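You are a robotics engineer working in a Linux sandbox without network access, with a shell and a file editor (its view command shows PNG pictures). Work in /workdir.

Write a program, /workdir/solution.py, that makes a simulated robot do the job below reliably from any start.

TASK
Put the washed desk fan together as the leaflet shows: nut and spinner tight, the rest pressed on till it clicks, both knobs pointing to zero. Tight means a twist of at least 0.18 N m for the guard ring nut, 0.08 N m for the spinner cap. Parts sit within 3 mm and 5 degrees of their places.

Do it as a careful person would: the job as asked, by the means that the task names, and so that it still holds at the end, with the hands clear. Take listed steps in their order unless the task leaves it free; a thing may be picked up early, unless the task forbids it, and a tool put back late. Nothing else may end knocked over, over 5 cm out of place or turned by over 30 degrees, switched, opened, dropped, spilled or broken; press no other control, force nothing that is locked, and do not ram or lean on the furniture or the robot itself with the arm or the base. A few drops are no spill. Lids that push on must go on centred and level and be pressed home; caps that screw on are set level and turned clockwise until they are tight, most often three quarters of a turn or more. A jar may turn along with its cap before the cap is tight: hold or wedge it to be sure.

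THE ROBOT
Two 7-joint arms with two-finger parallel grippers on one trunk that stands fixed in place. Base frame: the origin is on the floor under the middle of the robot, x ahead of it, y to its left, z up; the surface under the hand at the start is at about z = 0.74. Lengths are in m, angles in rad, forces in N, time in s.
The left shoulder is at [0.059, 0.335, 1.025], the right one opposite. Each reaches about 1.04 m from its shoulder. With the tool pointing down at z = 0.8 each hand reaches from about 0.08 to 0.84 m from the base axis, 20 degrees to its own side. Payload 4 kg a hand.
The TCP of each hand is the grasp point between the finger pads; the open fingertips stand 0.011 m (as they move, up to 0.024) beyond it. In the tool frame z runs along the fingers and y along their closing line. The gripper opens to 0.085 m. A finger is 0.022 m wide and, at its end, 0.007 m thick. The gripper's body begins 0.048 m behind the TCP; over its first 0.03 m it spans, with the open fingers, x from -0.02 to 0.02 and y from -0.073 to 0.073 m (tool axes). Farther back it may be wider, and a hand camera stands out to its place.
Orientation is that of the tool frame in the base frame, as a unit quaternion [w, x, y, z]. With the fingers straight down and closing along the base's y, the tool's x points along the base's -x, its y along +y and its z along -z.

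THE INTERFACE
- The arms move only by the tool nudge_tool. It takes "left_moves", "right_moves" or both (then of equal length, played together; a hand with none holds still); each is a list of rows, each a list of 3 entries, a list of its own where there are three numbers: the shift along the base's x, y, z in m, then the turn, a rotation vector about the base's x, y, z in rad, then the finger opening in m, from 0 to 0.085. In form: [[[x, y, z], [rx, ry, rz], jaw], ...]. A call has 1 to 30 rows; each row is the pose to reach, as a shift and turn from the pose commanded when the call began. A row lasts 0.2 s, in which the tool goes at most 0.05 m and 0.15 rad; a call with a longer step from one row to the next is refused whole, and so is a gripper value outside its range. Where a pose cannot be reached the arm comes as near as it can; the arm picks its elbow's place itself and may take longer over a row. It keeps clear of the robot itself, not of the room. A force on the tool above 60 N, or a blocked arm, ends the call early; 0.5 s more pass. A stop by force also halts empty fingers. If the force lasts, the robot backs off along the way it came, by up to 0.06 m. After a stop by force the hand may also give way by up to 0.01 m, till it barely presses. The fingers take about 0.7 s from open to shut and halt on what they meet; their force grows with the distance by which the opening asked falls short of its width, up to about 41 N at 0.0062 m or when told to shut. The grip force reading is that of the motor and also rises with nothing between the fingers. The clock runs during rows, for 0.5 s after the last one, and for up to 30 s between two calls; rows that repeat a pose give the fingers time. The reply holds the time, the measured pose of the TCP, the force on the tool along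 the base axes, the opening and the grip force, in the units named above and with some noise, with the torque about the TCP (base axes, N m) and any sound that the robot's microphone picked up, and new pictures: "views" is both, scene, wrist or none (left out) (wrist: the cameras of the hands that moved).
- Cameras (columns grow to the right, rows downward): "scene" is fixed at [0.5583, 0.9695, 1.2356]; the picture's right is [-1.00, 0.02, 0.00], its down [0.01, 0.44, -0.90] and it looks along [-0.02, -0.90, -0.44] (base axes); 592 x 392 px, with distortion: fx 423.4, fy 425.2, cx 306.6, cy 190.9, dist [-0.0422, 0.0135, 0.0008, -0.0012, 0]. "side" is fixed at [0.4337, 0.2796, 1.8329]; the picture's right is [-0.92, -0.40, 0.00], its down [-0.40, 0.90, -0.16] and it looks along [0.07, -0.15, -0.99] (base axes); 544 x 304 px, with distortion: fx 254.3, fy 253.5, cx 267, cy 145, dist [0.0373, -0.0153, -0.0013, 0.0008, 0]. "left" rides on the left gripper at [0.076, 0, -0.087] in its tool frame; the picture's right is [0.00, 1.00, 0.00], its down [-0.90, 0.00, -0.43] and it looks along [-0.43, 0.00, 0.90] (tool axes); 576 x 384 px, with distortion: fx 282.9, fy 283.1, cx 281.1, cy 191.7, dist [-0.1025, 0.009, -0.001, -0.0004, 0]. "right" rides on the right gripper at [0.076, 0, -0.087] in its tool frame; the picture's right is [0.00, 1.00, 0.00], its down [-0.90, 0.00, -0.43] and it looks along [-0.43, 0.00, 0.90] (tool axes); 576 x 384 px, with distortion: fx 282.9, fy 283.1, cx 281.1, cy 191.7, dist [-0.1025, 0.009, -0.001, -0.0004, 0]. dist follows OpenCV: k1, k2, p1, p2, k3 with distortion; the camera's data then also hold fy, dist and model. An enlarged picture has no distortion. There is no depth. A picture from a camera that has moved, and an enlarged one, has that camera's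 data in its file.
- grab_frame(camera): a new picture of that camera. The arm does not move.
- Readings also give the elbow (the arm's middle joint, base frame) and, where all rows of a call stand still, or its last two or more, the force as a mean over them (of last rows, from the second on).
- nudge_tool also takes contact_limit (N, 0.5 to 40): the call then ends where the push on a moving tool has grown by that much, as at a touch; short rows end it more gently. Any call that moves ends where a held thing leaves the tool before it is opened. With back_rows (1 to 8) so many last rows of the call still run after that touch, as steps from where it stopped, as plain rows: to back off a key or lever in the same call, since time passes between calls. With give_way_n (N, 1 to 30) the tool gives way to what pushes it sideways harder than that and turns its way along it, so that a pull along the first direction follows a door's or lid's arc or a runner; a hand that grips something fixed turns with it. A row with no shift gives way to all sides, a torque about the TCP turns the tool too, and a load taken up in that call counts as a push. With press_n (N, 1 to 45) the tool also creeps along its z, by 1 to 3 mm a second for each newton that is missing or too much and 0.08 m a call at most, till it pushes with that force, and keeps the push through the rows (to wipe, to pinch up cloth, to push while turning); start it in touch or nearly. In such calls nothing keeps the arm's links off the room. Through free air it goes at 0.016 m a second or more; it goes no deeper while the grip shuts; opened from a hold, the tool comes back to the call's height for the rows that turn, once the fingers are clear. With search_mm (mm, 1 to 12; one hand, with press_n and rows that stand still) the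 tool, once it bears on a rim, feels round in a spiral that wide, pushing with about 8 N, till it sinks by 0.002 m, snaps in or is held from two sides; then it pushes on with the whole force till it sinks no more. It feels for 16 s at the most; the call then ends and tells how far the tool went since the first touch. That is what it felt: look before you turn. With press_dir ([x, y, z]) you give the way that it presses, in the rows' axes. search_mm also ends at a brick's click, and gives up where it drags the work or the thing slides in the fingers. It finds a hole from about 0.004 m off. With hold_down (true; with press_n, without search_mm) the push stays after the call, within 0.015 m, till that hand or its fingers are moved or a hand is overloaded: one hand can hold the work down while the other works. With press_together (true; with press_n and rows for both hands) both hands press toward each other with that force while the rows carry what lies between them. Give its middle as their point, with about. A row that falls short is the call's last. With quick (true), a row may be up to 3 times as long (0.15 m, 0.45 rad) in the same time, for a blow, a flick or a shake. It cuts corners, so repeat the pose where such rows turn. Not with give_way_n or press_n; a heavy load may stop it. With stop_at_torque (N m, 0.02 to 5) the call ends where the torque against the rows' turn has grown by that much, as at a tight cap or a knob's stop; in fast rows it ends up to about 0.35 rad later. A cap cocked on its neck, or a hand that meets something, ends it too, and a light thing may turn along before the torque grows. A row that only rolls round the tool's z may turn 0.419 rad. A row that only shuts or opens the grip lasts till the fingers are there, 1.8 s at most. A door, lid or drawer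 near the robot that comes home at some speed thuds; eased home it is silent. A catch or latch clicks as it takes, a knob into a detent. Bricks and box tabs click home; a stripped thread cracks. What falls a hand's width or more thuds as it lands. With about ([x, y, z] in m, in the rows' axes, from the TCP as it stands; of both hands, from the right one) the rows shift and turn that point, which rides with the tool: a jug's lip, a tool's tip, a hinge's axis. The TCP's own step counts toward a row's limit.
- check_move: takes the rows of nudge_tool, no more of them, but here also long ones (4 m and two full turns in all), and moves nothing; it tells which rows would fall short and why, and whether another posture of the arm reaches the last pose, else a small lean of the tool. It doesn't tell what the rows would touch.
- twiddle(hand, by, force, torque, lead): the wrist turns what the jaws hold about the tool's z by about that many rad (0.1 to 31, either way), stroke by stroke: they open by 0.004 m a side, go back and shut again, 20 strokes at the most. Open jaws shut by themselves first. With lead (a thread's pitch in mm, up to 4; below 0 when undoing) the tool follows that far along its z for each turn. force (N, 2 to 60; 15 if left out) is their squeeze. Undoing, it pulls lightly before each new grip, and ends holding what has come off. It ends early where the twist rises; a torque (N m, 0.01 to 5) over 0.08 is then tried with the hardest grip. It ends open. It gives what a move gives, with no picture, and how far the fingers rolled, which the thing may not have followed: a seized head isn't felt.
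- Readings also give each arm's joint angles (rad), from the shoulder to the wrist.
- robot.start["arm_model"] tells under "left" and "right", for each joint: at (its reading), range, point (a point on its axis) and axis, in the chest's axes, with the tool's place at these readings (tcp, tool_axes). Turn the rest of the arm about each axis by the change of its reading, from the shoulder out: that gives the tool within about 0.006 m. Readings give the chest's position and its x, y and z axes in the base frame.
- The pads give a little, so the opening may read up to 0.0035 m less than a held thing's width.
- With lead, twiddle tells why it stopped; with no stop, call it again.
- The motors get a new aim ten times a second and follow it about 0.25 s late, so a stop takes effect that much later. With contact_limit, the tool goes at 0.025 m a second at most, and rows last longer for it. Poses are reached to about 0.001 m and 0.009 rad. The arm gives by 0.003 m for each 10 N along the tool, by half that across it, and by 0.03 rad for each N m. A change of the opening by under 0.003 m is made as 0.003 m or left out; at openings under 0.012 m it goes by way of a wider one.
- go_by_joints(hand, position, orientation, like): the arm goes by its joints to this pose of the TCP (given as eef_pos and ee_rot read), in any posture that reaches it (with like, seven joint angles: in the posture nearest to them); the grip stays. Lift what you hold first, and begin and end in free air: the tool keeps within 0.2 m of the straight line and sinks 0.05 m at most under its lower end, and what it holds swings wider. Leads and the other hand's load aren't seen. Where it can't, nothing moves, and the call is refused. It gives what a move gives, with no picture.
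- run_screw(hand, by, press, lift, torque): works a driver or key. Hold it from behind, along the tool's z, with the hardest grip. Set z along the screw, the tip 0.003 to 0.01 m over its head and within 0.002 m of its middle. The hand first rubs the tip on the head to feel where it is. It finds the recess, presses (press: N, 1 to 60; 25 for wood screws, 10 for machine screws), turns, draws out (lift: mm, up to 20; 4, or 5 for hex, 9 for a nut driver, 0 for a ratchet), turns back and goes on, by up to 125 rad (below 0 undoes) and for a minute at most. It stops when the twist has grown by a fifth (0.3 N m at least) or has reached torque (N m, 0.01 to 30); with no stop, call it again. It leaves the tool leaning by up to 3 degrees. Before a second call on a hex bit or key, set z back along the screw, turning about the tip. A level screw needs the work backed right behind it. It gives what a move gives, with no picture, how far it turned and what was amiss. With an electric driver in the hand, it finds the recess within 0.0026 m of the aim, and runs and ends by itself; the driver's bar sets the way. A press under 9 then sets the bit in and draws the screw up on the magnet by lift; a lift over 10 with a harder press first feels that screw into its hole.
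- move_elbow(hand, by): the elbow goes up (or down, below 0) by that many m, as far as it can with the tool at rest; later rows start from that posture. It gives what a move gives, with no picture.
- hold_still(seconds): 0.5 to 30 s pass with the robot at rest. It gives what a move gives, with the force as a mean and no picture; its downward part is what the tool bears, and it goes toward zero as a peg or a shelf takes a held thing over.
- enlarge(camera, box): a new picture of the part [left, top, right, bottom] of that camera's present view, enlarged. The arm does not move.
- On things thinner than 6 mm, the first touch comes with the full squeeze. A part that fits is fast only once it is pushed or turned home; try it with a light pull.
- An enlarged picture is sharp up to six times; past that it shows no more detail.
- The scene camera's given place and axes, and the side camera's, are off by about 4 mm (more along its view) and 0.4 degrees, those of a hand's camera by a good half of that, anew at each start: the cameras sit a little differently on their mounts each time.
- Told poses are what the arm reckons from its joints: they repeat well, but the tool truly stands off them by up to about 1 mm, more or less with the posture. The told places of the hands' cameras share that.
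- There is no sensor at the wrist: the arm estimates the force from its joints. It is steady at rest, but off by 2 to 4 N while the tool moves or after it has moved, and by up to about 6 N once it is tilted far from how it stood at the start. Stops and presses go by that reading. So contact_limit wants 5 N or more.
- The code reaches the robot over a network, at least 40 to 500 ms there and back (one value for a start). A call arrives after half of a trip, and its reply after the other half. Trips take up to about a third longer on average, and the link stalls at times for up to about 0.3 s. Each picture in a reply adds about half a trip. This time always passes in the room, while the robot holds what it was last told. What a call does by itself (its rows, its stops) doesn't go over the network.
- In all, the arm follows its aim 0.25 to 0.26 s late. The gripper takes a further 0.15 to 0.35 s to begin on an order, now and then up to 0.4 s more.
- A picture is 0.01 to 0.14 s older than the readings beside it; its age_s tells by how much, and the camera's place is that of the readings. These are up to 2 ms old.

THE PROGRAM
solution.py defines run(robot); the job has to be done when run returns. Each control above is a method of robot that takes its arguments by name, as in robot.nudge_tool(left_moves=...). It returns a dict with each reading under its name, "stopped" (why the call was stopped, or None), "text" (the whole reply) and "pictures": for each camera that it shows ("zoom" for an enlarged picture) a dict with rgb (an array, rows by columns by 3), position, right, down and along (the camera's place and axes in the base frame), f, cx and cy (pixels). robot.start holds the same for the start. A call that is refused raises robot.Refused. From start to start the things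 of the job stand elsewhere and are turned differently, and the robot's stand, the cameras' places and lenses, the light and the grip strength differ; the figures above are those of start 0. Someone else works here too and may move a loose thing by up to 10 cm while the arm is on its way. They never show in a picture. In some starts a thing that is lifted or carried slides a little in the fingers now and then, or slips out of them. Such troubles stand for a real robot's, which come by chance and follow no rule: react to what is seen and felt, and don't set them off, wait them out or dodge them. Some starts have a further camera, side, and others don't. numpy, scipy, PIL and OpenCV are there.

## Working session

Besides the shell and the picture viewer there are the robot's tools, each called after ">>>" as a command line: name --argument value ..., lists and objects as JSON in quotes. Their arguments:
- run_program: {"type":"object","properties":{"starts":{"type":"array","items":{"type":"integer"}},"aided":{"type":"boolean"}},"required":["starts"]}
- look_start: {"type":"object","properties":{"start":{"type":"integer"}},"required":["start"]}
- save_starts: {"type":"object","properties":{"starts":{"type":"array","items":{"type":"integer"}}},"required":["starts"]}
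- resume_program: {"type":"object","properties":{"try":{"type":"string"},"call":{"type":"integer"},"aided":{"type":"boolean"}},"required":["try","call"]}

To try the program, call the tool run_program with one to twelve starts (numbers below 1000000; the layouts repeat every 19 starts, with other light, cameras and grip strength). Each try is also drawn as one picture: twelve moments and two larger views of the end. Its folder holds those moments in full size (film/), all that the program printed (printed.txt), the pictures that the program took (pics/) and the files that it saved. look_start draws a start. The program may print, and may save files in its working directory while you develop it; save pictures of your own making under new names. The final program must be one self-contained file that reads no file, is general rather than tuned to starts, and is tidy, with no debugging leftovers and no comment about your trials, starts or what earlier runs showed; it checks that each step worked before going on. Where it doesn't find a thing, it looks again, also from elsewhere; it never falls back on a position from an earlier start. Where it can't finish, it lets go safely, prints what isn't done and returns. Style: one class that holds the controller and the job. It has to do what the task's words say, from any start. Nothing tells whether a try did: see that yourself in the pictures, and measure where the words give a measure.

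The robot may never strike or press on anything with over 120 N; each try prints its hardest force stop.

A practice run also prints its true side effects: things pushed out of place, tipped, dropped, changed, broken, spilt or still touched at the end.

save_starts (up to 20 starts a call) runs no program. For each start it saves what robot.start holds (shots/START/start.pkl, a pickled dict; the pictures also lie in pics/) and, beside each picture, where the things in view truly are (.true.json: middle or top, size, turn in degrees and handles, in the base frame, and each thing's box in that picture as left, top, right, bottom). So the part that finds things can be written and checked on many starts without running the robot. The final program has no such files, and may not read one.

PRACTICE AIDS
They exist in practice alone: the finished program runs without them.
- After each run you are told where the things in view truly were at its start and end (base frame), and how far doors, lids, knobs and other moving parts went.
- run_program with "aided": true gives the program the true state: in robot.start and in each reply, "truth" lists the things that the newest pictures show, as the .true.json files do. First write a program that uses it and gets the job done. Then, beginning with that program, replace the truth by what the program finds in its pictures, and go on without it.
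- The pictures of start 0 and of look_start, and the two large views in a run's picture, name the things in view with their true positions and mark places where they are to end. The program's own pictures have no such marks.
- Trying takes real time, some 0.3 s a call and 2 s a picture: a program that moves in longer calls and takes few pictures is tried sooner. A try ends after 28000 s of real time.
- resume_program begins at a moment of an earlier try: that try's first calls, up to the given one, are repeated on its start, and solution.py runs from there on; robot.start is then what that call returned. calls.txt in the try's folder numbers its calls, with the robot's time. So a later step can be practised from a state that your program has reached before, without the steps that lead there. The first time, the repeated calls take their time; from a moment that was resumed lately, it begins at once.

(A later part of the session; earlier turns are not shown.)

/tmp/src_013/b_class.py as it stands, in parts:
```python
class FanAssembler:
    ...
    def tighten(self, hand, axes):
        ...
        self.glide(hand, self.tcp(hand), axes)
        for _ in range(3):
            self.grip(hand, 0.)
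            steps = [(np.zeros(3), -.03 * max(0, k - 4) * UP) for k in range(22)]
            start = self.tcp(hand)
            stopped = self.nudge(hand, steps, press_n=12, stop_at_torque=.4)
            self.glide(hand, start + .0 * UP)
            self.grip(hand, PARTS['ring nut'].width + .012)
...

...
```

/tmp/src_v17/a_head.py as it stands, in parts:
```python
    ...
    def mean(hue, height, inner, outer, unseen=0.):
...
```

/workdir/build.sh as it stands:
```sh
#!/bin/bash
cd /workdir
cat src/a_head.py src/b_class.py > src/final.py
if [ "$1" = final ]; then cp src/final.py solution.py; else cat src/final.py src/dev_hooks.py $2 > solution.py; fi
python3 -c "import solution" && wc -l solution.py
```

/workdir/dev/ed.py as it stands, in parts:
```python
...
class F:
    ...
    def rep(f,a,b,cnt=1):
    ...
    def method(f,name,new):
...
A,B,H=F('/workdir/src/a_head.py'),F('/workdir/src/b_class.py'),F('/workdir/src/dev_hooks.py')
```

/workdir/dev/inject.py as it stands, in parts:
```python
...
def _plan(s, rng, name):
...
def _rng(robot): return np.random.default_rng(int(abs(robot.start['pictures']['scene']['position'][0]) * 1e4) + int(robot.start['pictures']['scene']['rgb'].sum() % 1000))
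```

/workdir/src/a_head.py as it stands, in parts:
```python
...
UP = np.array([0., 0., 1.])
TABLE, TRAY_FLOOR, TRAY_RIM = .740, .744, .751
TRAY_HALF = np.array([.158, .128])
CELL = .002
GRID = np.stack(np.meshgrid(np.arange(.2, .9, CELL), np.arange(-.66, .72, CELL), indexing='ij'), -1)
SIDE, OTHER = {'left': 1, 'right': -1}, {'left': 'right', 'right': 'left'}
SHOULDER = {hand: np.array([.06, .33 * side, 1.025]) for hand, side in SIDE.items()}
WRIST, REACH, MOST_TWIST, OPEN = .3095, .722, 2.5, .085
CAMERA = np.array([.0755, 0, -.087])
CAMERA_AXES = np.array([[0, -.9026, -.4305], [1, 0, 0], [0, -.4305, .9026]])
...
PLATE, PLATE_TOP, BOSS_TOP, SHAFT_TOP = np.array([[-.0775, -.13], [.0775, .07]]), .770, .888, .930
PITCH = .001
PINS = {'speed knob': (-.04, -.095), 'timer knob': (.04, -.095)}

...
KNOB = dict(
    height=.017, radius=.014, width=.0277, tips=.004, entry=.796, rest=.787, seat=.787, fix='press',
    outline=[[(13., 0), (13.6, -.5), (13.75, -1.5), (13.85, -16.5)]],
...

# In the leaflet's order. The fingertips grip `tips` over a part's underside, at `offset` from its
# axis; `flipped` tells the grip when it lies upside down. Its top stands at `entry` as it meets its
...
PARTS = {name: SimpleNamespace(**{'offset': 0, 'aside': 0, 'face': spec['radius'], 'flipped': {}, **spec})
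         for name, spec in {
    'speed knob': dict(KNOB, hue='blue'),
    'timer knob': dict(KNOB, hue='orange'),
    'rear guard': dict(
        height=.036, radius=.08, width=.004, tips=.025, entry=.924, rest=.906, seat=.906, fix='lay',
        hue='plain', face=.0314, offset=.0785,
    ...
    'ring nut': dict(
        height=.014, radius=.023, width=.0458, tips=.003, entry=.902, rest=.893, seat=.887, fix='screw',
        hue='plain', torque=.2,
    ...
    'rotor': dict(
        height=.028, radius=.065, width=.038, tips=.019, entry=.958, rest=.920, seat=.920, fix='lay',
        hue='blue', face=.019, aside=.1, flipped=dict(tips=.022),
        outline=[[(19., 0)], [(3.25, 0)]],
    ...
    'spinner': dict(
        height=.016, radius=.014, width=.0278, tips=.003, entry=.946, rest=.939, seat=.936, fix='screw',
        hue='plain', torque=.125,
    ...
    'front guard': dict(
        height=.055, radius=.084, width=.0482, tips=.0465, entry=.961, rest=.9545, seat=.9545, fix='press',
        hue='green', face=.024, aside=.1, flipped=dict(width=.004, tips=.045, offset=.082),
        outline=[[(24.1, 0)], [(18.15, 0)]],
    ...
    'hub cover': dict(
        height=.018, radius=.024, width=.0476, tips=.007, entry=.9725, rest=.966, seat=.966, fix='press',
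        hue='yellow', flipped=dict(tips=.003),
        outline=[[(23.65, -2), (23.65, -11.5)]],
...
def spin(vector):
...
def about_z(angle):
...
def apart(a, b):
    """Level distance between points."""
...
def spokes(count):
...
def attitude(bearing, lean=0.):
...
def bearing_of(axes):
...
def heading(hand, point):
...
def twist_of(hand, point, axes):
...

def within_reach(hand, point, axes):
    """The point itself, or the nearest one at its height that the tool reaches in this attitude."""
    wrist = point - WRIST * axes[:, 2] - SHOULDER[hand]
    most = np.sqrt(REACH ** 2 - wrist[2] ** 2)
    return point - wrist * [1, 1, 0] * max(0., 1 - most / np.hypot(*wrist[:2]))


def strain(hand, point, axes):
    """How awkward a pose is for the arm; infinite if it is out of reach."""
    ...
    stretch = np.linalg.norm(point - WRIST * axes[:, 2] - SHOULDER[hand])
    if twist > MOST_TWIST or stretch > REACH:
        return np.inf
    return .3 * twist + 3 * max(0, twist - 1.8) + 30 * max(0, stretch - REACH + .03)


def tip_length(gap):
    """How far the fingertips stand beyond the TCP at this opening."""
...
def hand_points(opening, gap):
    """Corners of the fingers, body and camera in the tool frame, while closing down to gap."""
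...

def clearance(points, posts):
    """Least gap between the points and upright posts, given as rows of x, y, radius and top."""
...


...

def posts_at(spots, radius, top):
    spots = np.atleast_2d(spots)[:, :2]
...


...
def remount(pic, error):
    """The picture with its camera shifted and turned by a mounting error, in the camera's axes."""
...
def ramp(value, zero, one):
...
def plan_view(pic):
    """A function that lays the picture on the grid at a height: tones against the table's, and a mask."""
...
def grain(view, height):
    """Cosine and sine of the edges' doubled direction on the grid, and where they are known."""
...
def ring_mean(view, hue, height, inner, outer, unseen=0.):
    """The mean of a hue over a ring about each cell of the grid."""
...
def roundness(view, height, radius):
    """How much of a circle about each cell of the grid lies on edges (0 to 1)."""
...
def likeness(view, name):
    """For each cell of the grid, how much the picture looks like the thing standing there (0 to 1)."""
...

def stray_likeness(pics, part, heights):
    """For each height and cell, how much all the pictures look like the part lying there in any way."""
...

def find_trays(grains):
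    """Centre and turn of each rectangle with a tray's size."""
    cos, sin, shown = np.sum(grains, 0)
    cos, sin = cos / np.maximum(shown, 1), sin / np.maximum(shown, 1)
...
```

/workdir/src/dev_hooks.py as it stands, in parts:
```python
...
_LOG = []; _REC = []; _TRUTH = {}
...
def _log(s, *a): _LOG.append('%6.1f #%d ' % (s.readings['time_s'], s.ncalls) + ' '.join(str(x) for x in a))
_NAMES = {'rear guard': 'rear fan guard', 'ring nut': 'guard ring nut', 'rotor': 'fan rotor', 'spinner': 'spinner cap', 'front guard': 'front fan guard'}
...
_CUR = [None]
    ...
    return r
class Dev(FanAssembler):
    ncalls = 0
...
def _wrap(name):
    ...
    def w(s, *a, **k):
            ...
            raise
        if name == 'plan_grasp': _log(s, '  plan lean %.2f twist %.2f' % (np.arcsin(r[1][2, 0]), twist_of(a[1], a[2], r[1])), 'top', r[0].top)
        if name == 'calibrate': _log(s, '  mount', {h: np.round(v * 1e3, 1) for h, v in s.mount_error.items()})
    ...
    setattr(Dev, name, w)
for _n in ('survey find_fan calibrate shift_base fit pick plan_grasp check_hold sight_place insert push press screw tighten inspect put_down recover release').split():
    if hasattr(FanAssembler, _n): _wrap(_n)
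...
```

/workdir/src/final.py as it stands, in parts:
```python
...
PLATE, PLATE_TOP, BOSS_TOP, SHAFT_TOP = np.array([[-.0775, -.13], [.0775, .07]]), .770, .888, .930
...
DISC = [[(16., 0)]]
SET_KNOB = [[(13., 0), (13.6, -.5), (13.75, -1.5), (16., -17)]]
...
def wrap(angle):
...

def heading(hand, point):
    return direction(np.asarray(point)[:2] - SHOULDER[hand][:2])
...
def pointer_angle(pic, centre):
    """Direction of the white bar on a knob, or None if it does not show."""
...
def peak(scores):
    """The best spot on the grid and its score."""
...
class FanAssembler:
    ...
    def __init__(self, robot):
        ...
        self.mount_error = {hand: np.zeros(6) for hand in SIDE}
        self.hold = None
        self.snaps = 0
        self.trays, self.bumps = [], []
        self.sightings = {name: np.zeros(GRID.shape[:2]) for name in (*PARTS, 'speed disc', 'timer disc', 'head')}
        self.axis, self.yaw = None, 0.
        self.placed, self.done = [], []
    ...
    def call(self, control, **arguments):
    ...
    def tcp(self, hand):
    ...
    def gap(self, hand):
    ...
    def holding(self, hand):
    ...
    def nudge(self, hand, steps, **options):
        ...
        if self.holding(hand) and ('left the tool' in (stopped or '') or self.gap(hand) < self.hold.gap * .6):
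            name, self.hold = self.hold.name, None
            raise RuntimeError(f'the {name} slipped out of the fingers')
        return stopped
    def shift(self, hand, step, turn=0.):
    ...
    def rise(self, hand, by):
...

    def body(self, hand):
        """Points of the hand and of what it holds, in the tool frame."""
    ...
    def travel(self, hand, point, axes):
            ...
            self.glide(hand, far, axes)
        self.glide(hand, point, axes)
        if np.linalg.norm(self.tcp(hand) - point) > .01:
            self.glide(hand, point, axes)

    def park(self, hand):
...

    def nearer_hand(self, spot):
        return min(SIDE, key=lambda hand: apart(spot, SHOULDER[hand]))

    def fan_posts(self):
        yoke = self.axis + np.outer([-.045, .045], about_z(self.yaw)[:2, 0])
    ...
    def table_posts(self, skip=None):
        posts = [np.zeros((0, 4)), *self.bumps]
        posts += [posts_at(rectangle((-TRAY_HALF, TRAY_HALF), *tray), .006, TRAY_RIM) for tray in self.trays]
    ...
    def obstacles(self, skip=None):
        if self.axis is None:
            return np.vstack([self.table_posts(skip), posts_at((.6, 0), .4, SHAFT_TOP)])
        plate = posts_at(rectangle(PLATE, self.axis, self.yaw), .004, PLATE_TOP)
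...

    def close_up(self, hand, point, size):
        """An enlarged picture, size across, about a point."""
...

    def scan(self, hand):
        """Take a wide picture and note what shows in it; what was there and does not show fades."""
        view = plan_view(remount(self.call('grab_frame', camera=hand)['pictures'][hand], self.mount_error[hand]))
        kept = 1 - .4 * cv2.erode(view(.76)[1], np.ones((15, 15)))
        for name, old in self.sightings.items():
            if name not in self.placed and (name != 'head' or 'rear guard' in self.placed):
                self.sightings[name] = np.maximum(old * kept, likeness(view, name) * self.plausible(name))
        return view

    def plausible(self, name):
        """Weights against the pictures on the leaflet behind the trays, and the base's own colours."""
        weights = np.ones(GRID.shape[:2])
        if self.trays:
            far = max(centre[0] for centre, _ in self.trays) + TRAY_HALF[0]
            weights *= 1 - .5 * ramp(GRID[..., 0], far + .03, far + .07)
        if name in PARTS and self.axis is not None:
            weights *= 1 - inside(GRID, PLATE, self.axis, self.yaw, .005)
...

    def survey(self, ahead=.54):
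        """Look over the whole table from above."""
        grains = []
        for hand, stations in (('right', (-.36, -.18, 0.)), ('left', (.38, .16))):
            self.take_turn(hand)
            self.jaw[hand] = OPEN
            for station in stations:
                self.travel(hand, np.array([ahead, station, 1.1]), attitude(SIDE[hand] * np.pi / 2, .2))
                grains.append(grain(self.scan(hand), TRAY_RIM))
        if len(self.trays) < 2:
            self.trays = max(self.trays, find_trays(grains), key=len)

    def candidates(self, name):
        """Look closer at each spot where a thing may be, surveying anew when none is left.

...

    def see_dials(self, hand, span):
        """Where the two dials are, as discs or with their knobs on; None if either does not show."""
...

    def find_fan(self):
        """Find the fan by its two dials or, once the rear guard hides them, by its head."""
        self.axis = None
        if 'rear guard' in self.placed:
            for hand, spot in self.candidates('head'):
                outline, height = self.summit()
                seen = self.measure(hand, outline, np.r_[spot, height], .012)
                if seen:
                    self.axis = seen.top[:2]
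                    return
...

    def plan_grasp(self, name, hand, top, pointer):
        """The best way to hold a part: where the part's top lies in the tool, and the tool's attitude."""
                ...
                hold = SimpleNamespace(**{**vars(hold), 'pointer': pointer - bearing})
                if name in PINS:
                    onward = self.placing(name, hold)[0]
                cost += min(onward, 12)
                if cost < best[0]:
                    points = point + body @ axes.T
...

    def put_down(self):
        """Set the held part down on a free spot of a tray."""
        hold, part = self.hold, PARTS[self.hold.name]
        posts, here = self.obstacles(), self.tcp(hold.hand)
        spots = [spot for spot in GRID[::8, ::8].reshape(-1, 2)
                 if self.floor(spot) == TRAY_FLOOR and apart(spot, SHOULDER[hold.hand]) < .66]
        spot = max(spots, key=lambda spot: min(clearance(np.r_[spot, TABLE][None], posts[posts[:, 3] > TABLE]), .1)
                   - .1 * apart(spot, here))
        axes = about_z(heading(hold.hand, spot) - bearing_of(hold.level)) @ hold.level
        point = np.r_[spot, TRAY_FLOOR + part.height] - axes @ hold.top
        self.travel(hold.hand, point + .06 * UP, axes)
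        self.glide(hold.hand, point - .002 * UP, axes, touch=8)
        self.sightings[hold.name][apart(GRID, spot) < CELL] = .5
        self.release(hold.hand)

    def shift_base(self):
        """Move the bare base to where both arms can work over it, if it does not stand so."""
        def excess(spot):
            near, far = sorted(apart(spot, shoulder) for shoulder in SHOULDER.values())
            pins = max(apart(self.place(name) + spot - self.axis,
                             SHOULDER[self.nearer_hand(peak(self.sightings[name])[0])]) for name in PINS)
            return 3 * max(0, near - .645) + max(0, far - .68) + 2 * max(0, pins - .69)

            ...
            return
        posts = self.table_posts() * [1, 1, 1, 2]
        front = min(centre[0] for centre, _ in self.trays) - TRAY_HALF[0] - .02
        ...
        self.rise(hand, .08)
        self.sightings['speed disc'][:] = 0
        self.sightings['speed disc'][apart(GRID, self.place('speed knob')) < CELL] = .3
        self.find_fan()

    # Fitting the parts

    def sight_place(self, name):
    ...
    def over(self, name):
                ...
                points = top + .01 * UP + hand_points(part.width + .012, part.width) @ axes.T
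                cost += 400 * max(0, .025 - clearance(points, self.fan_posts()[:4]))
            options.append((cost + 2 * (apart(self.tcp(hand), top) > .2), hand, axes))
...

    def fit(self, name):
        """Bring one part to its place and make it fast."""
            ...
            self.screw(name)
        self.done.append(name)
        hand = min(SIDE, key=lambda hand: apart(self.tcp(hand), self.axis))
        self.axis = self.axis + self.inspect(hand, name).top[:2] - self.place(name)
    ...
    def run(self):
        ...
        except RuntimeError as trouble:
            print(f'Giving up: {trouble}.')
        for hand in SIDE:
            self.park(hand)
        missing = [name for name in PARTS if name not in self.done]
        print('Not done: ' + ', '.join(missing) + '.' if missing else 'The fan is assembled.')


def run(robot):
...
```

```bash
cd /workdir && cat > /tmp/e.py <<'E'
import sys,re; sys.path.insert(0,'dev')
from ed import *
for a,b in (('width=.0277, tips=.004','width=.0277, depth=.013'),('width=.004, tips=.025','width=.004, depth=.011'),('width=.0458, tips=.003','width=.0458, depth=.011'),
 ('width=.038, tips=.019','width=.038, depth=.009'),('dict(tips=.022)','dict(depth=.006)'),('width=.0278, tips=.003','width=.0278, depth=.013'),('width=.0482, tips=.0465','width=.0482, depth=.0085'),
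 ('tips=.045','depth=.01'),('width=.0476, tips=.007','width=.0476, depth=.0095'),('dict(tips=.003)','dict(depth=.015)'),
 ("grip `tips` over a part's underside,","grip at `depth` under a part's top,")): A.rep(a,b)
A.rep('WRIST, REACH, MOST_TWIST, OPEN = .3095, .722, 2.5, .085','WRIST, FOLDED, REACH, MOST_TWIST, OPEN = .3095, .27, .722, 2.5, .085')
A.rep('PITCH = .001\n','HEAD_BOTTOM, PITCH = .865, .001\nLEVELS = np.array([.757, .785, .81, .885, .905, .925, .945, .965])\n')
A.method('within_reach','''
def within_reach(hand, point, axes):
    """The point itself, or the nearest one at its height that the tool reaches in this attitude."""
    wrist = point - WRIST * axes[:, 2] - SHOULDER[hand]
    least, most = np.sqrt(np.maximum(np.square([FOLDED, REACH]) - wrist[2] ** 2, 0)) / np.hypot(*wrist[:2])
    return point + wrist * [1, 1, 0] * (np.clip(1, least, most) - 1)
''')
A.rep('''    if twist > MOST_TWIST or stretch > REACH:
        return np.inf
    return .3 * twist + 3 * max(0, twist - 1.8) + 30 * max(0, stretch - REACH + .03)''','''    if twist > MOST_TWIST or not FOLDED < stretch < REACH:
        return np.inf
    return .3 * twist + 3 * max(0, twist - 1.8) + 30 * max(0, stretch - REACH + .03, FOLDED + .07 - stretch)''')
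A.method('clearance','''
def way_in(axes):
    """From where the hand comes to a grasp: from above or, leaning back, along its fingers."""
    return .05 * UP if axes[2, 0] > -.1 else -.14 * axes[:, 2]


def clearance(points, posts, below=False):
    """Least gap between the points and upright posts, given as rows of x, y, radius, top and bottom.

    The room below a post counts as free only if that is asked for.
    """
    posts = posts[apart(posts, points.mean(0)) < posts[:, 2] + .2]
    gaps = np.maximum(apart(points[:, None], posts) - posts[:, 2], points[:, 2:] - posts[:, 3])
    return (np.maximum(gaps, posts[:, 4] - points[:, 2:]) if below else gaps).min(initial=.1)
''')
A.method('posts_at','''
def posts_at(spots, radius, top, bottom=0.):
    spots = np.atleast_2d(spots)[:, :2]
    return np.c_[spots, np.tile([radius, top, bottom], (len(spots), 1))]
''')
A.method('stray_likeness','''
def stray_likeness(pics, part):
    """For each level and cell, how much all the pictures look like the part lying there in any way."""
    scores = np.zeros((len(LEVELS), *GRID.shape[:2]))
    counts = np.zeros_like(scores)
    for view in map(plan_view, pics):
        for level, height in enumerate(LEVELS):
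            face = ring_mean(view, part.hue, height, .6 * part.face, .8 * part.face, -1)
            scores[level] += np.maximum(face, 0) * roundness(view, height, part.face)
            counts[level] += face >= 0
    return scores / np.maximum(counts, 2)
''')
A.rep("hue='blue', face=.019, aside","hue='blue', aside")

B.rep('''        self.hold = None
        self.snaps = 0''','''        self.hold = self.fallen = None
        self.snaps = 0''')
B.rep('''            name, self.hold = self.hold.name, None
            raise RuntimeError(f'the {name} slipped out of the fingers')''','''            self.fallen = self.hold.name, self.tcp(hand) + self.axes(hand) @ self.hold.top
            self.hold = None
            raise RuntimeError(f'the {self.fallen[0]} slipped out of the fingers')''')
B.rep('''        self.glide(hand, point, axes)
        if np.linalg.norm(self.tcp(hand) - point) > .01:
            self.glide(hand, point, axes)
''','''        for _ in range(3):
            self.glide(hand, point, axes)
            if np.linalg.norm(self.tcp(hand) - point) < .01 and np.linalg.norm(self.axes(hand) - axes) < .1:
                return
        raise RuntimeError(f'the {hand} arm does not reach where it should')
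''')
B.method('fan_posts','''
    def fan_posts(self, skip=None):
        yoke = self.axis + np.outer([-.045, .045], about_z(self.yaw)[:2, 0])
        posts = [posts_at(self.axis, .034, .87), posts_at(self.axis, .014, SHAFT_TOP), posts_at(yoke, .016, .87)]
        for name in set(self.placed) - {skip}:
            part = PARTS[name]
            if name == 'rear guard':
                posts += [posts_at(self.axis, part.radius, part.rest - part.height, HEAD_BOTTOM),
                          posts_at(self.axis + spokes(72)[:, :2] * part.offset, .004, part.rest, HEAD_BOTTOM)]
            else:
                posts.append(posts_at(self.place(name), part.radius, part.rest, 0 if name in PINS else HEAD_BOTTOM))
        return np.vstack(posts)
''')
B.rep('self.fan_posts()[:4]','self.fan_posts(name)')
B.rep('np.zeros((0, 4))','np.zeros((0, 5))')
B.rep('self.table_posts() * [1, 1, 1, 2]','self.table_posts() * [1, 1, 1, 2, 1]')
B.rep('''    def nearer_hand(''','''    def far_edge(self):
        """How far ahead the trays reach; the leaflet stands a little beyond."""
        return max((centre[0] for centre, _ in self.trays), default=.7) + TRAY_HALF[0]

    def nearer_hand(''')
B.rep('''        weights = np.ones(GRID.shape[:2])
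        if self.trays:
            far = max(centre[0] for centre, _ in self.trays) + TRAY_HALF[0]
            weights *= 1 - .5 * ramp(GRID[..., 0], far + .03, far + .07)
''','''        weights = 1 - .5 * ramp(GRID[..., 0] - self.far_edge(), .03, .07)
''')
B.rep('''    def close_up(''','''    def picture(self, hand):
        return remount(self.call('grab_frame', camera=hand)['pictures'][hand], self.mount_error[hand])

    def close_up(''')
B.method('scan','''
    def scan(self, hand):
        """Take a wide picture and note what shows in it; what was there and does not show fades."""
        pic = self.picture(hand)
        view = plan_view(pic)
        kept = 1 - .4 * cv2.erode(view(.76)[1], np.ones((15, 15)))
        for name, old in self.sightings.items():
            if name not in self.placed and (name != 'head' or 'rear guard' in self.placed):
                self.sightings[name] = np.maximum(old * kept, likeness(view, name) * self.plausible(name))
        return pic

    def expect(self, name, spot):
        """Note where a thing is to be looked for first."""
        self.sightings[name] = .5 * (apart(GRID, spot) < CELL)
''')
B.method('survey','''
    def survey(self, ahead=.54):
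        """Look over the whole table from above."""
        pics = []
        for hand, stations in (('right', (-.36, -.18, 0.)), ('left', (.38, .16))):
            self.take_turn(hand)
            self.jaw[hand] = OPEN
            for station in stations:
                self.travel(hand, np.array([ahead, station, 1.1]), attitude(SIDE[hand] * np.pi / 2, .2))
                pics.append(self.scan(hand))
        if len(self.trays) < 2:
            self.trays = max(self.trays, find_trays(pics), key=len)
        return pics
''')
A.rep('def find_trays(grains):','def find_trays(pics):')
A.rep('np.sum(grains, 0)','np.sum([grain(plan_view(pic), TRAY_RIM) for pic in pics], 0)')
B.rep('''        self.sightings['speed disc'][:] = 0
        self.sightings['speed disc'][apart(GRID, self.place('speed knob')) < CELL] = .3
''','''        self.expect('speed disc', self.place('speed knob'))
''')
B.method('plan_grasp','''
    def plan_grasp(self, hold, grip, top, leans, demerit):
        """Complete a hold with the best attitude of the tool, and with where the top then lies in it.

        demerit rates a hold for what is to follow.
        """
        posts, body = self.obstacles(hold.name), hand_points(grip.width + .012, grip.width)
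        rims, posts, best = posts[posts[:, 3] == TRAY_RIM], posts[posts[:, 3] != TRAY_RIM], (np.inf, None)
        for lean, side, bearing in product(leans, (1, -1) if grip.offset else (0,), np.arange(60) * np.pi / 30):
            over = tip_length(grip.width) * np.cos(lean) + .011 * abs(np.sin(lean)) - grip.depth
            point = top + about_z(bearing) @ [-np.tan(lean) * (over + grip.depth / 2), side * grip.offset, over]
            axes = attitude(bearing, lean)
            cost = 12 * abs(lean) + max(strain(hold.hand, point + way, axes) for way in (0, 1.2 * way_in(axes)))
            if cost >= best[0]:
                continue
            points = point + body @ axes.T
            room = min(clearance(points + .003 * UP, posts, lean < 0), clearance(points + way_in(axes), posts))
            to_rim = apart(points[points[:, 2] < TRAY_RIM, None], rims).min(initial=1)
            cost += 800 * max(0, .005 - room) + 20 * (room < 0) + 600 * max(0, .009 - to_rim)
            if cost < best[0]:
                option = SimpleNamespace(**vars(hold), level=axes, top=(top - point) @ axes)
                best = min(best, (cost + demerit(option), option), key=lambda entry: entry[0])
        if best[1] is None:
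            raise RuntimeError(f'the {hold.name} is out of reach')
        return best[1]
''')
B.method('pick','''
    def grasp(self, hold, grip, top):
        """Close the fingers on a part as planned, and note how it lies in them."""
        hand, axes = hold.hand, hold.level
        point = top - axes @ hold.top
        self.jaw[hand] = grip.width + .012
        self.travel(hand, point + way_in(axes), axes)
        if self.descend(hand, point, axes) and self.tcp(hand)[2] > point[2] + .005:
            tips = self.tcp(hand) + tip_length(self.gap(hand)) * axes[:, 2]
            self.bumps.append(posts_at(tips + np.outer([-1, 1], axes[:, 1]) * (self.gap(hand) / 2 + .004),
                                       .008, tips[2]))
            raise RuntimeError(f'the fingers met something beside the {hold.name}')
        self.close_on(hold, grip.width)
        hold.level = self.axes(hand)
        hold.top[[0, 2]] = ((top - self.tcp(hand)) @ hold.level)[[0, 2]]

    def close_on(self, hold, width):
        self.grip(hold.hand, 0.)
        hold.gap = self.gap(hold.hand)
        if not max(width - .0045, .001) < hold.gap < width + .0035:
            raise RuntimeError(f'the fingers did not close on the {hold.name}')
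        self.hold = hold
        self.sightings[hold.name][:] = 0

    def pick(self, name):
        """Take a part that stands upright on the table, in a way that suits its place."""
        part = PARTS[name]
        hand, top, pointer = self.locate(name)
        hold = self.plan_grasp(SimpleNamespace(name=name, hand=hand, pointer=pointer, pointers=[pointer]),
                               part, top, LEANS, lambda hold: min(self.placing(name, hold)[0], 12))
        self.jaw[hand] = part.width + .012
        self.hover(hand, top, hold.level, max(.84, top[2] + .07))
        seen = self.measure(hand, part.outline, top)
        if not seen or apart(seen.top, top) > .004:
            raise RuntimeError(f'the {name} is no longer where it was seen')
        self.grasp(hold, part, seen.top)
        self.rise(hand, .05)
        self.check_hold()
''')
A.rep('CAMERA = np.array','LEANS = (0., .15, .3, .42)\nCAMERA = np.array')
B.method('put_down','''
    def put_down(self):
        """Set the held part down on a free spot of a tray."""
        hold, part, hand = self.hold, PARTS[self.hold.name], self.hold.hand
        body, posts, options = self.body(hand), self.obstacles(hold.name), []
        fitter = self.nearer_hand(self.place(hold.name))
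        for spot, twist in product(GRID[::10, ::10].reshape(-1, 2), (0, -1.5, 1.5)):
            if self.floor(spot) == TRAY_FLOOR:
                axes = about_z(heading(hand, spot) + twist - bearing_of(hold.level)) @ hold.level
                point = np.r_[spot, TRAY_FLOOR + part.height] - axes @ hold.top
                cost = (strain(hand, point + .06 * UP, axes) + 3 * (self.nearer_hand(spot) != fitter)
                        + 200 * max(0, part.radius + .035 - clearance(np.r_[spot, 0][None], posts))
                        + 800 * max(0, .008 - clearance(point + body @ axes.T, posts)))
                options.append((cost + 2 * apart(spot, self.axis), spot, point, axes))
        cost, spot, point, axes = min(options, key=lambda option: option[0], default=[np.inf] * 4)
        if cost == np.inf:
            raise RuntimeError(f'there is no room to put the {hold.name} down')
        self.travel(hand, point + .05 * UP, axes)
        self.glide(hand, point - .002 * UP, axes, touch=8)
        self.expect(hold.name, spot)
        self.release(hand)
''')
B.rep('''    # Fitting the parts
''','''    # Fetching a part that has fallen

    def look_round(self, point, height, back, size=None):
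        """Pictures of a point from three sides: wide ones or, with a size, enlarged ones."""
        hand, pics = self.nearer_hand(point), []
        self.take_turn(hand)
        self.jaw[hand] = OPEN
        for twist in np.copysign(2.1, twist_of(hand, self.tcp(hand), self.axes(hand))) * np.array([1, 0, -1]):
            self.hover(hand, point, attitude(heading(hand, point) + twist, .1), height, back)
            pics.append(self.close_up(hand, point, size) if size else self.picture(hand))
        return pics

    def search(self, name, spot):
        """Find a part that fell near a spot; returns its middle and the way its top faces."""
        part = PARTS[name]
        weights = (1 - .3 * ramp(apart(GRID, spot), .05, .3)) * self.plausible(None)
        weights = weights * ((LEVELS < HEAD_BOTTOM)[:, None, None] | (apart(GRID, self.axis) < .09))
        for x, y, radius, _, _ in self.table_posts(name):
            if radius > .01:
                weights[:, apart(GRID, (x, y)) < radius + .005] *= .5
        for ahead in (None, .54, .44):
            pics = self.survey(ahead) if ahead else self.look_round(spot, 1.1, .11)
            scores = stray_likeness(pics, part) * weights
            for _ in range(3):
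                level, row, column = np.unravel_index(scores.argmax(), scores.shape)
                if scores.max() < .1:
                    break
                guess = np.r_[GRID[row, column], LEVELS[level] - .005]
                close_ups = self.look_round(guess, guess[2] + .08 + part.radius, .1, 2 * part.radius + .045)
                middle, up, share = find_pose(close_ups, part.shape, guess)
                if share > .42:
                    return middle, -up if name == 'ring nut' and up[2] < 0 else up
                tried = (abs(LEVELS - guess[2]) < .035)[:, None, None] & (apart(GRID, guess) < .015)
                scores[tried] = weights[tried] = 0
        raise RuntimeError(f'the {name} was not found after its fall')

    def fetch(self, name, middle, up):
        """Take up a part however it lies, and stand it upright on a tray."""
        part, hand = PARTS[name], self.nearer_hand(middle)
        grip = SimpleNamespace(**{**vars(part), **(part.flipped if up[2] < -.6 else {})})
        top = middle + np.copysign(part.height / 2 - grip.depth / 2, up[2]) * up + grip.depth / 2 * UP
        if abs(up[2]) < .6:
            grip.depth, top = .016, middle + .008 * UP

        def demerit(hold):
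            camera = top + hold.level @ (CAMERA - hold.top)
            return 200 * (hold.level[:, 1] @ up) ** 2 + 60 * max(0, camera[0] - self.far_edge())

        hold = self.plan_grasp(SimpleNamespace(name=name, hand=hand), grip, top, (*LEANS, -.3, -.6), demerit)
        self.take_turn(hand)
        self.grasp(hold, grip, top)
        axes = hold.level
        hold.top = hold.top + (middle + part.height / 2 * up - top) @ axes * [1, 0, 1]
        hold.level = attitude(0, np.arctan2(up @ axes[:, 0], -up @ axes[:, 2]))
        self.glide(hand, self.tcp(hand) + way_in(axes), pace=.02)
        self.stow()

    def hand_over(self):
        """Turn the held part's top toward the other hand, which takes it as from above."""
        old, part, giver, taker = self.hold, PARTS[self.hold.name], self.hold.hand, OTHER[self.hold.hand]
        meeting, slant, toward = np.array([.48, 0, 1.14]), 1.48, 1 if old.level[2, 0] > .3 else -1
        bearing = -SIDE[giver] * toward * np.pi / 2
        offering = attitude(bearing, np.arctan2(old.level[2, 0], -old.level[2, 2]) - toward * slant)
        taking = spin([SIDE[giver] * slant, 0, 0]) @ attitude(0)
        new = SimpleNamespace(name=old.name, hand=taker, level=attitude(0),
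                              top=(tip_length(part.width) - part.depth) * UP)
        self.park(taker)
        self.travel(giver, meeting + [0, .15 * SIDE[giver], -.02], attitude(bearing))
        for _ in range(2):
            self.glide(giver, meeting - offering @ old.top, offering)
        self.jaw[taker] = part.width + .018
        point = meeting - taking @ new.top
        self.glide(taker, point - .07 * taking[:, 2], taking)
        for short in (.02, 0):
            if self.glide(taker, point - short * taking[:, 2], taking, touch=10):
                break
        try:
            self.close_on(new, part.width)
            self.grip(giver, old.gap + .018)
        finally:
            self.withdraw(giver if self.holding(taker) else taker)
        self.park(giver)

    def stow(self):
        """Stand the held part upright on a tray, by way of the other hand if need be."""
        if self.hold.level[2, 2] > -.75:
            self.hand_over()
        self.put_down()

    def retrieve(self):
        """Look for the part that fell, and bring it to where the work can go on with it."""
        name, spot = self.fallen
        part, (middle, up) = PARTS[name], self.search(name, spot)
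        top = middle[2] + part.height / 2
        if up[2] > .997 and name not in PINS and apart(middle, self.axis) < .002 and abs(top - part.rest) < .003:
            self.placed.append(name)
        elif up[2] > .997 and top < self.floor(middle) + part.height + .003 and apart(middle, self.axis) > .16:
            self.expect(name, middle)
        else:
            self.fetch(name, middle, up)
        self.fallen = None

    # Fitting the parts
''')
B.rep('''    def body(self, hand):''','''    def withdraw(self, hand):
        """Open the empty fingers a little and draw them back along their length."""
        self.grip(hand, min(OPEN, self.gap(hand) + .012))
        axes = self.axes(hand)
        self.glide(hand, within_reach(hand, self.tcp(hand) - .1 * axes[:, 2], axes), pace=.025)

    def body(self, hand):''')
B.method('recover','''
    def let_go(self):
        """Bring the hands clear, and put down what is held."""
        for hand in SIDE:
            if self.tcp(hand)[2] < 1.02 and self.holding(hand):
                self.rise(hand, .06)
            elif self.tcp(hand)[2] < 1.02:
                self.withdraw(hand)
        if self.hold:
            self.stow()

    def recover(self):
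        self.let_go()
        if self.fallen:
            self.retrieve()
        self.find_fan()
''')
B.rep('''            print(f'Giving up: {trouble}.')
        for hand in SIDE:
            self.park(hand)
''','''            print(f'Giving up: {trouble}.')
        for step in (self.let_go, partial(self.park, 'left'), partial(self.park, 'right')):
            try:
                step()
            except (RuntimeError, self.robot.Refused) as trouble:
                print(f'Trouble: {trouble}.')
''')
H.rep('''_log(s, '  plan lean %.2f twist %.2f' % (np.arcsin(r[1][2, 0]), twist_of(a[1], a[2], r[1])), 'top', r[0].top)''','''_log(s, '  plan lean %.2f twist %.2f' % (np.arcsin(r.level[2, 0]), twist_of(r.hand, a[2], r.level)), 'top', r.top)
        if name == 'search':
            t = _TRUTH.get(_NAMES.get(a[0], a[0]), {}); _log(s, '  FOUND', a[0], r[0], 'tilt %.0f' % np.degrees(np.arccos(r[1][2])), 'r %.3f' % apart(r[0], s.axis), 'TRUE', t.get('centre'), t.get('tilt'))''')
H.rep("put_down recover release'","put_down recover release search fetch hand_over point_to_zero'")
H.rep('class Dev(','''_fp = find_pose
def _pack(pic): return dict(pic, rgb=cv2.imencode('.jpg', pic['rgb'], [1, 97, 7, 0x111111])[1])
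def find_pose(pics, shape, centre):
    r = _fp(pics, shape, centre); s = _CUR[0]; t = _TRUTH.get(_NAMES.get(s.fallen[0], s.fallen[0]))
    _log(s, '    pose[%d]' % len(_REC), 'guess', centre, '->', r[0], 'tilt %.0f share %.2f' % (np.degrees(np.arccos(r[1][2])), r[2]), *(('TRUE', t['centre'], t['tilt']) if t else ()))
    _REC.append(dict(pics=[_pack(p) for p in pics], centre=centre, r=r, who='pose', nm=s.fallen[0], t=t))
    return r
_sl = stray_likeness
def stray_likeness(pics, part):
    s = _CUR[0]; _log(s, '    stray[%d]' % len(_REC))
    _REC.append(dict(pics=[_pack(p) for p in pics], who='stray', nm=s.fallen[0], spot=s.fallen[1], axis=s.axis, yaw=s.yaw, trays=s.trays, placed=list(s.placed), truth=dict(_TRUTH), t=_TRUTH.get(_NAMES.get(s.fallen[0], s.fallen[0]))))
    return _sl(pics, part)
class Dev(''')
E
python3 /tmp/e.py; ./build.sh
```

```text
1457 solution.py
```

```bash
cd /workdir && cat > /tmp/e.py <<'E'
import sys,re; sys.path.insert(0,'dev')
from ed import *
B.rep('''            return 200 * (hold.level[:, 1] @ up) ** 2 + 60 * max(0, camera[0] - self.far_edge())
''','''            return (200 * (hold.level[:, 1] @ up) ** 2 + 60 * max(0, camera[0] - self.far_edge())
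                    + 8 * (.6 < abs(lean_of(hold.level, up)) < 1.5))
''')
B.rep('''        axes = hold.level
        hold.top = hold.top + (middle + part.height / 2 * up - top) @ axes * [1, 0, 1]
        hold.level = attitude(0, np.arctan2(up @ axes[:, 0], -up @ axes[:, 2]))
''','''        axes, lean = hold.level, lean_of(hold.level, up)
        hold.top = hold.top + (middle + part.height / 2 * up - top) @ axes * [1, 0, 1]
        hold.level = attitude(0, lean if abs(lean) > 1.3 else np.clip(lean, -.6, .6))
''')
B.rep('np.arctan2(old.level[2, 0], -old.level[2, 2])','lean_of(old.level)')
B.rep('if self.hold.level[2, 2] > -.75:','if abs(lean_of(self.hold.level)) > 1:')
A.rep('''def heading(''','''def lean_of(axes, up=UP):
    return np.arctan2(up @ axes[:, 0], -up @ axes[:, 2])


def heading(''')
B.rep('self.axis, self.yaw = None, 0.','self.axis, self.yaw, self.fan_known = None, 0., False')
B.rep('''        if self.axis is None:
            return np.vstack''','''        if not self.fan_known:
            return np.vstack''')
B.rep('if name in PARTS and self.axis is not None:','if name in PARTS and self.fan_known:')
B.method('find_fan','''
    def find_fan(self):
        """Find the fan by its two dials or, once the rear guard hides them, by its head."""
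        self.fan_known = False
        for hand, spot in self.candidates('head' if 'rear guard' in self.placed else 'speed disc'):
            self.fan_known = (self.see_head if 'rear guard' in self.placed else self.see_dials)(hand, spot)
            if self.fan_known:
                return
''')
B.method('see_dials','''
    def see_dials(self, hand, speed):
        """Take the base's place from its dials, as discs or with their knobs on, if both show."""
        timer, score = peak(self.sightings['timer disc'] * (abs(apart(GRID, speed) - .08) < .008))
        if score < .15:
            return False
        self.set_base(speed, timer)
        self.hover(hand, (speed + timer) / 2, self.axes(hand), 1., back=0)
        dials = []
        for name in PINS:
            outline, height = (SET_KNOB, PARTS[name].seat) if name in self.placed else (DISC, PLATE_TOP)
            dials.append(self.measure(hand, outline, np.r_[self.place(name), height], .012))
        if not all(dials) or abs(apart(dials[0].top, dials[1].top) - .08) > .003:
            return False
        self.set_base(dials[0].top, dials[1].top)
        return True

    def see_head(self, hand, spot):
        """Take the motor's axis from what is on top of it, if that shows."""
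        outline, height = self.summit()
        seen = self.measure(hand, outline, np.r_[spot, height], .012)
        if seen:
            self.axis = seen.top[:2]
        return bool(seen)
''')
B.rep('''    def fit(self, name):''','''    def point_to_zero(self, name):
        """Check a knob's pointer, and turn it to zero if it is off."""
        part, (hand, axes) = PARTS[name], self.over(name)
        self.take_turn(hand)
        for _ in range(4):
            self.jaw[hand] = part.width + .012
            seen = self.inspect(hand, name, axes)
            pointer = pointer_angle(seen.pic, seen.top)
            error = 0. if pointer is None else wrap(pointer - self.yaw - np.pi / 2)
            if abs(error) < .04:
                return
            self.glide(hand, within_reach(hand, np.r_[seen.top[:2], self.tcp(hand)[2]], axes), axes)
            if self.descend(hand, seen.top - (tip_length(part.width) - .011) * axes[:, 2], axes):
                raise RuntimeError(f'the fingers met something beside the {name}')
            self.grip(hand, 0.)
            self.shift(hand, np.zeros(3), np.clip(-error, -.25, .25))
            self.release(hand)
        raise RuntimeError(f'the {name} does not stay at zero')

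    def fit(self, name):''')
B.rep('''        self.done.append(name)
''','''        if name in PINS:
            self.point_to_zero(name)
        self.done.append(name)
''')
E
python3 /tmp/e.py
cat > dev/x_drops.py <<'E'
def run(robot):
    s = _CUR[0] = Dev(robot); rng = _rng(robot); seen = set(); t0 = _time.process_time(); fit0, screw0, pick0 = s.fit, s.screw, s.pick
    def screw(name):
        if _TRUTH[_NAMES[name]]['tilt'] > 90 or SCREW: screw0(name)
    def pick(name):
        pick0(name)
        if name in PINS and rng.random() < P_TURN:
            e = rng.choice([-1, 1]) * rng.uniform(.07, .2); _log(s, 'INJECT pointer', e); s.hold.pointer += e; s.hold.pointers = [s.hold.pointer] * 4
    def fit(name):
        s.drop = None
        if name not in seen:
            seen.add(name); u = rng.random()
            if u < P_DROP.get(name, P_DROP['*']): s.drop = _plan(s, rng, name)
            elif rng.random() < P_FLIP.get(name, 0):
                hand, top, _ = s.locate(name); _log(s, 'INJECT flip', name)
                flipped = PARTS[name].flipped; PARTS[name].flipped = {}
                try: s.fetch(name, top - PARTS[name].height / 2 * UP, -UP)
                finally: PARTS[name].flipped = flipped
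                s.fallen = name, np.r_[peak(s.sightings[name])[0], .8]; raise RuntimeError('flipped ' + name)
        return fit0(name)
    s.fit, s.screw, s.pick = fit, screw, pick
    try: s.run()
    except BaseException: _LOG.append(_tb.format_exc()); print(_tb.format_exc()[-500:])
    finally:
        _log(s, 'cpu %.0f' % (_time.process_time() - t0)); open('log.txt', 'w').write('\n'.join(_LOG) + '\n'); _pk.dump(_REC, open('rec.pkl', 'wb'))
E
echo "SCREW=False; P_TURN=.4; P_DROP={'*':.4}; P_FLIP={'ring nut':.4,'hub cover':.4}" > /tmp/p.py; cat dev/inject.py dev/x_drops.py /tmp/p.py > /tmp/xx.py; ./build.sh x /tmp/xx.py; python3 -m pyflakes src/final.py 2>/dev/null | head; sed -n 1,40p dev/plan_test.py
```

```text
1540 solution.py
import sys,json,glob,time; sys.path[:0]=['src']
from final import *
np.set_printoptions(precision=3,suppress=True,linewidth=200)
NAMES={'rear guard':'rear fan guard','ring nut':'guard ring nut','rotor':'fan rotor','spinner':'spinner cap','front guard':'front fan guard'}
def truth(k):
    T={}
    for f in glob.glob('shots/%d/pics/*.true.json'%k):
        t=json.load(open(f))
        for x in (t['things'] if isinstance(t,dict) else t): T[x['name']+('' if 'tray' not in x['name'] else 'LR'[x['centre'][1]<.05])]=x
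    return T
class R: start={'left_eef_pos':[.4,.4,1.1],'right_eef_pos':[.4,-.4,1.1]}
class Stop(Exception): pass
for k in range(19):
    T=truth(k); s=FanAssembler(R); b=T['desk fan base']; s.yaw=np.radians(b['yaw']); s.axis=np.array(b['centre'][:2])+about_z(s.yaw)[:2,1]*.03
    s.trays=[(np.array(T[n]['centre'][:2]),np.radians(T[n]['yaw']+90)) for n in T if 'tray' in n]
    for n in PARTS: s.sightings[n][:]=np.exp(-apart(GRID,T[NAMES.get(n,n)]['centre'])*100)
    a0=s.axis.copy()
    def tt(h):
        f=sys._getframe(1).f_locals; s.axis=f['goal']; raise Stop
    s.take_turn=tt
    try: s.shift_base()
    except Stop: pass
    out='%2d shift %s d %.3f %.3f |'%(k,s.axis-a0,*[apart(s.axis,x) for x in SHOULDER.values()]); t0=time.time()
    for n,p in PARTS.items():
        t=T[NAMES.get(n,n)]; top=np.r_[t['centre'][:2],t['foot_top_z'][1]]; h=s.nearer_hand(top)
        pass
        hold,axes=s.plan_grasp(n,h,top,np.radians(t['yaw']+90)); c,ax=s.placing(n,hold); pt=top-axes@hold.top
        room=clearance(pt+hand_points(p.width+.012,p.width)@axes.T,s.obstacles(n)); tips=pt[2]-tip_length(p.width)*axes[2,2]*-1-.011*axes[2,0]
        out+=' %s%s l%.0f%s r%.0f t%.1f>%s'%(n[:2],h[0].upper(),axes[2,0]*10,'s' if tips>top[2]-p.height+p.tips+.001 else '',room*1e3,twist_of(h,pt,axes),'%.1f'%twist_of(h,s.place(n),ax) if c<99 else 'INF')
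        s.placed.append(n)
        if p.fix!='lay':
            hh,aa=s.over(n); out+='(%s%.0f)'%(hh[0],aa[2,0]*10)
        out+=' |'
    print(out,'%.0fs'%(time.time()-t0))
```

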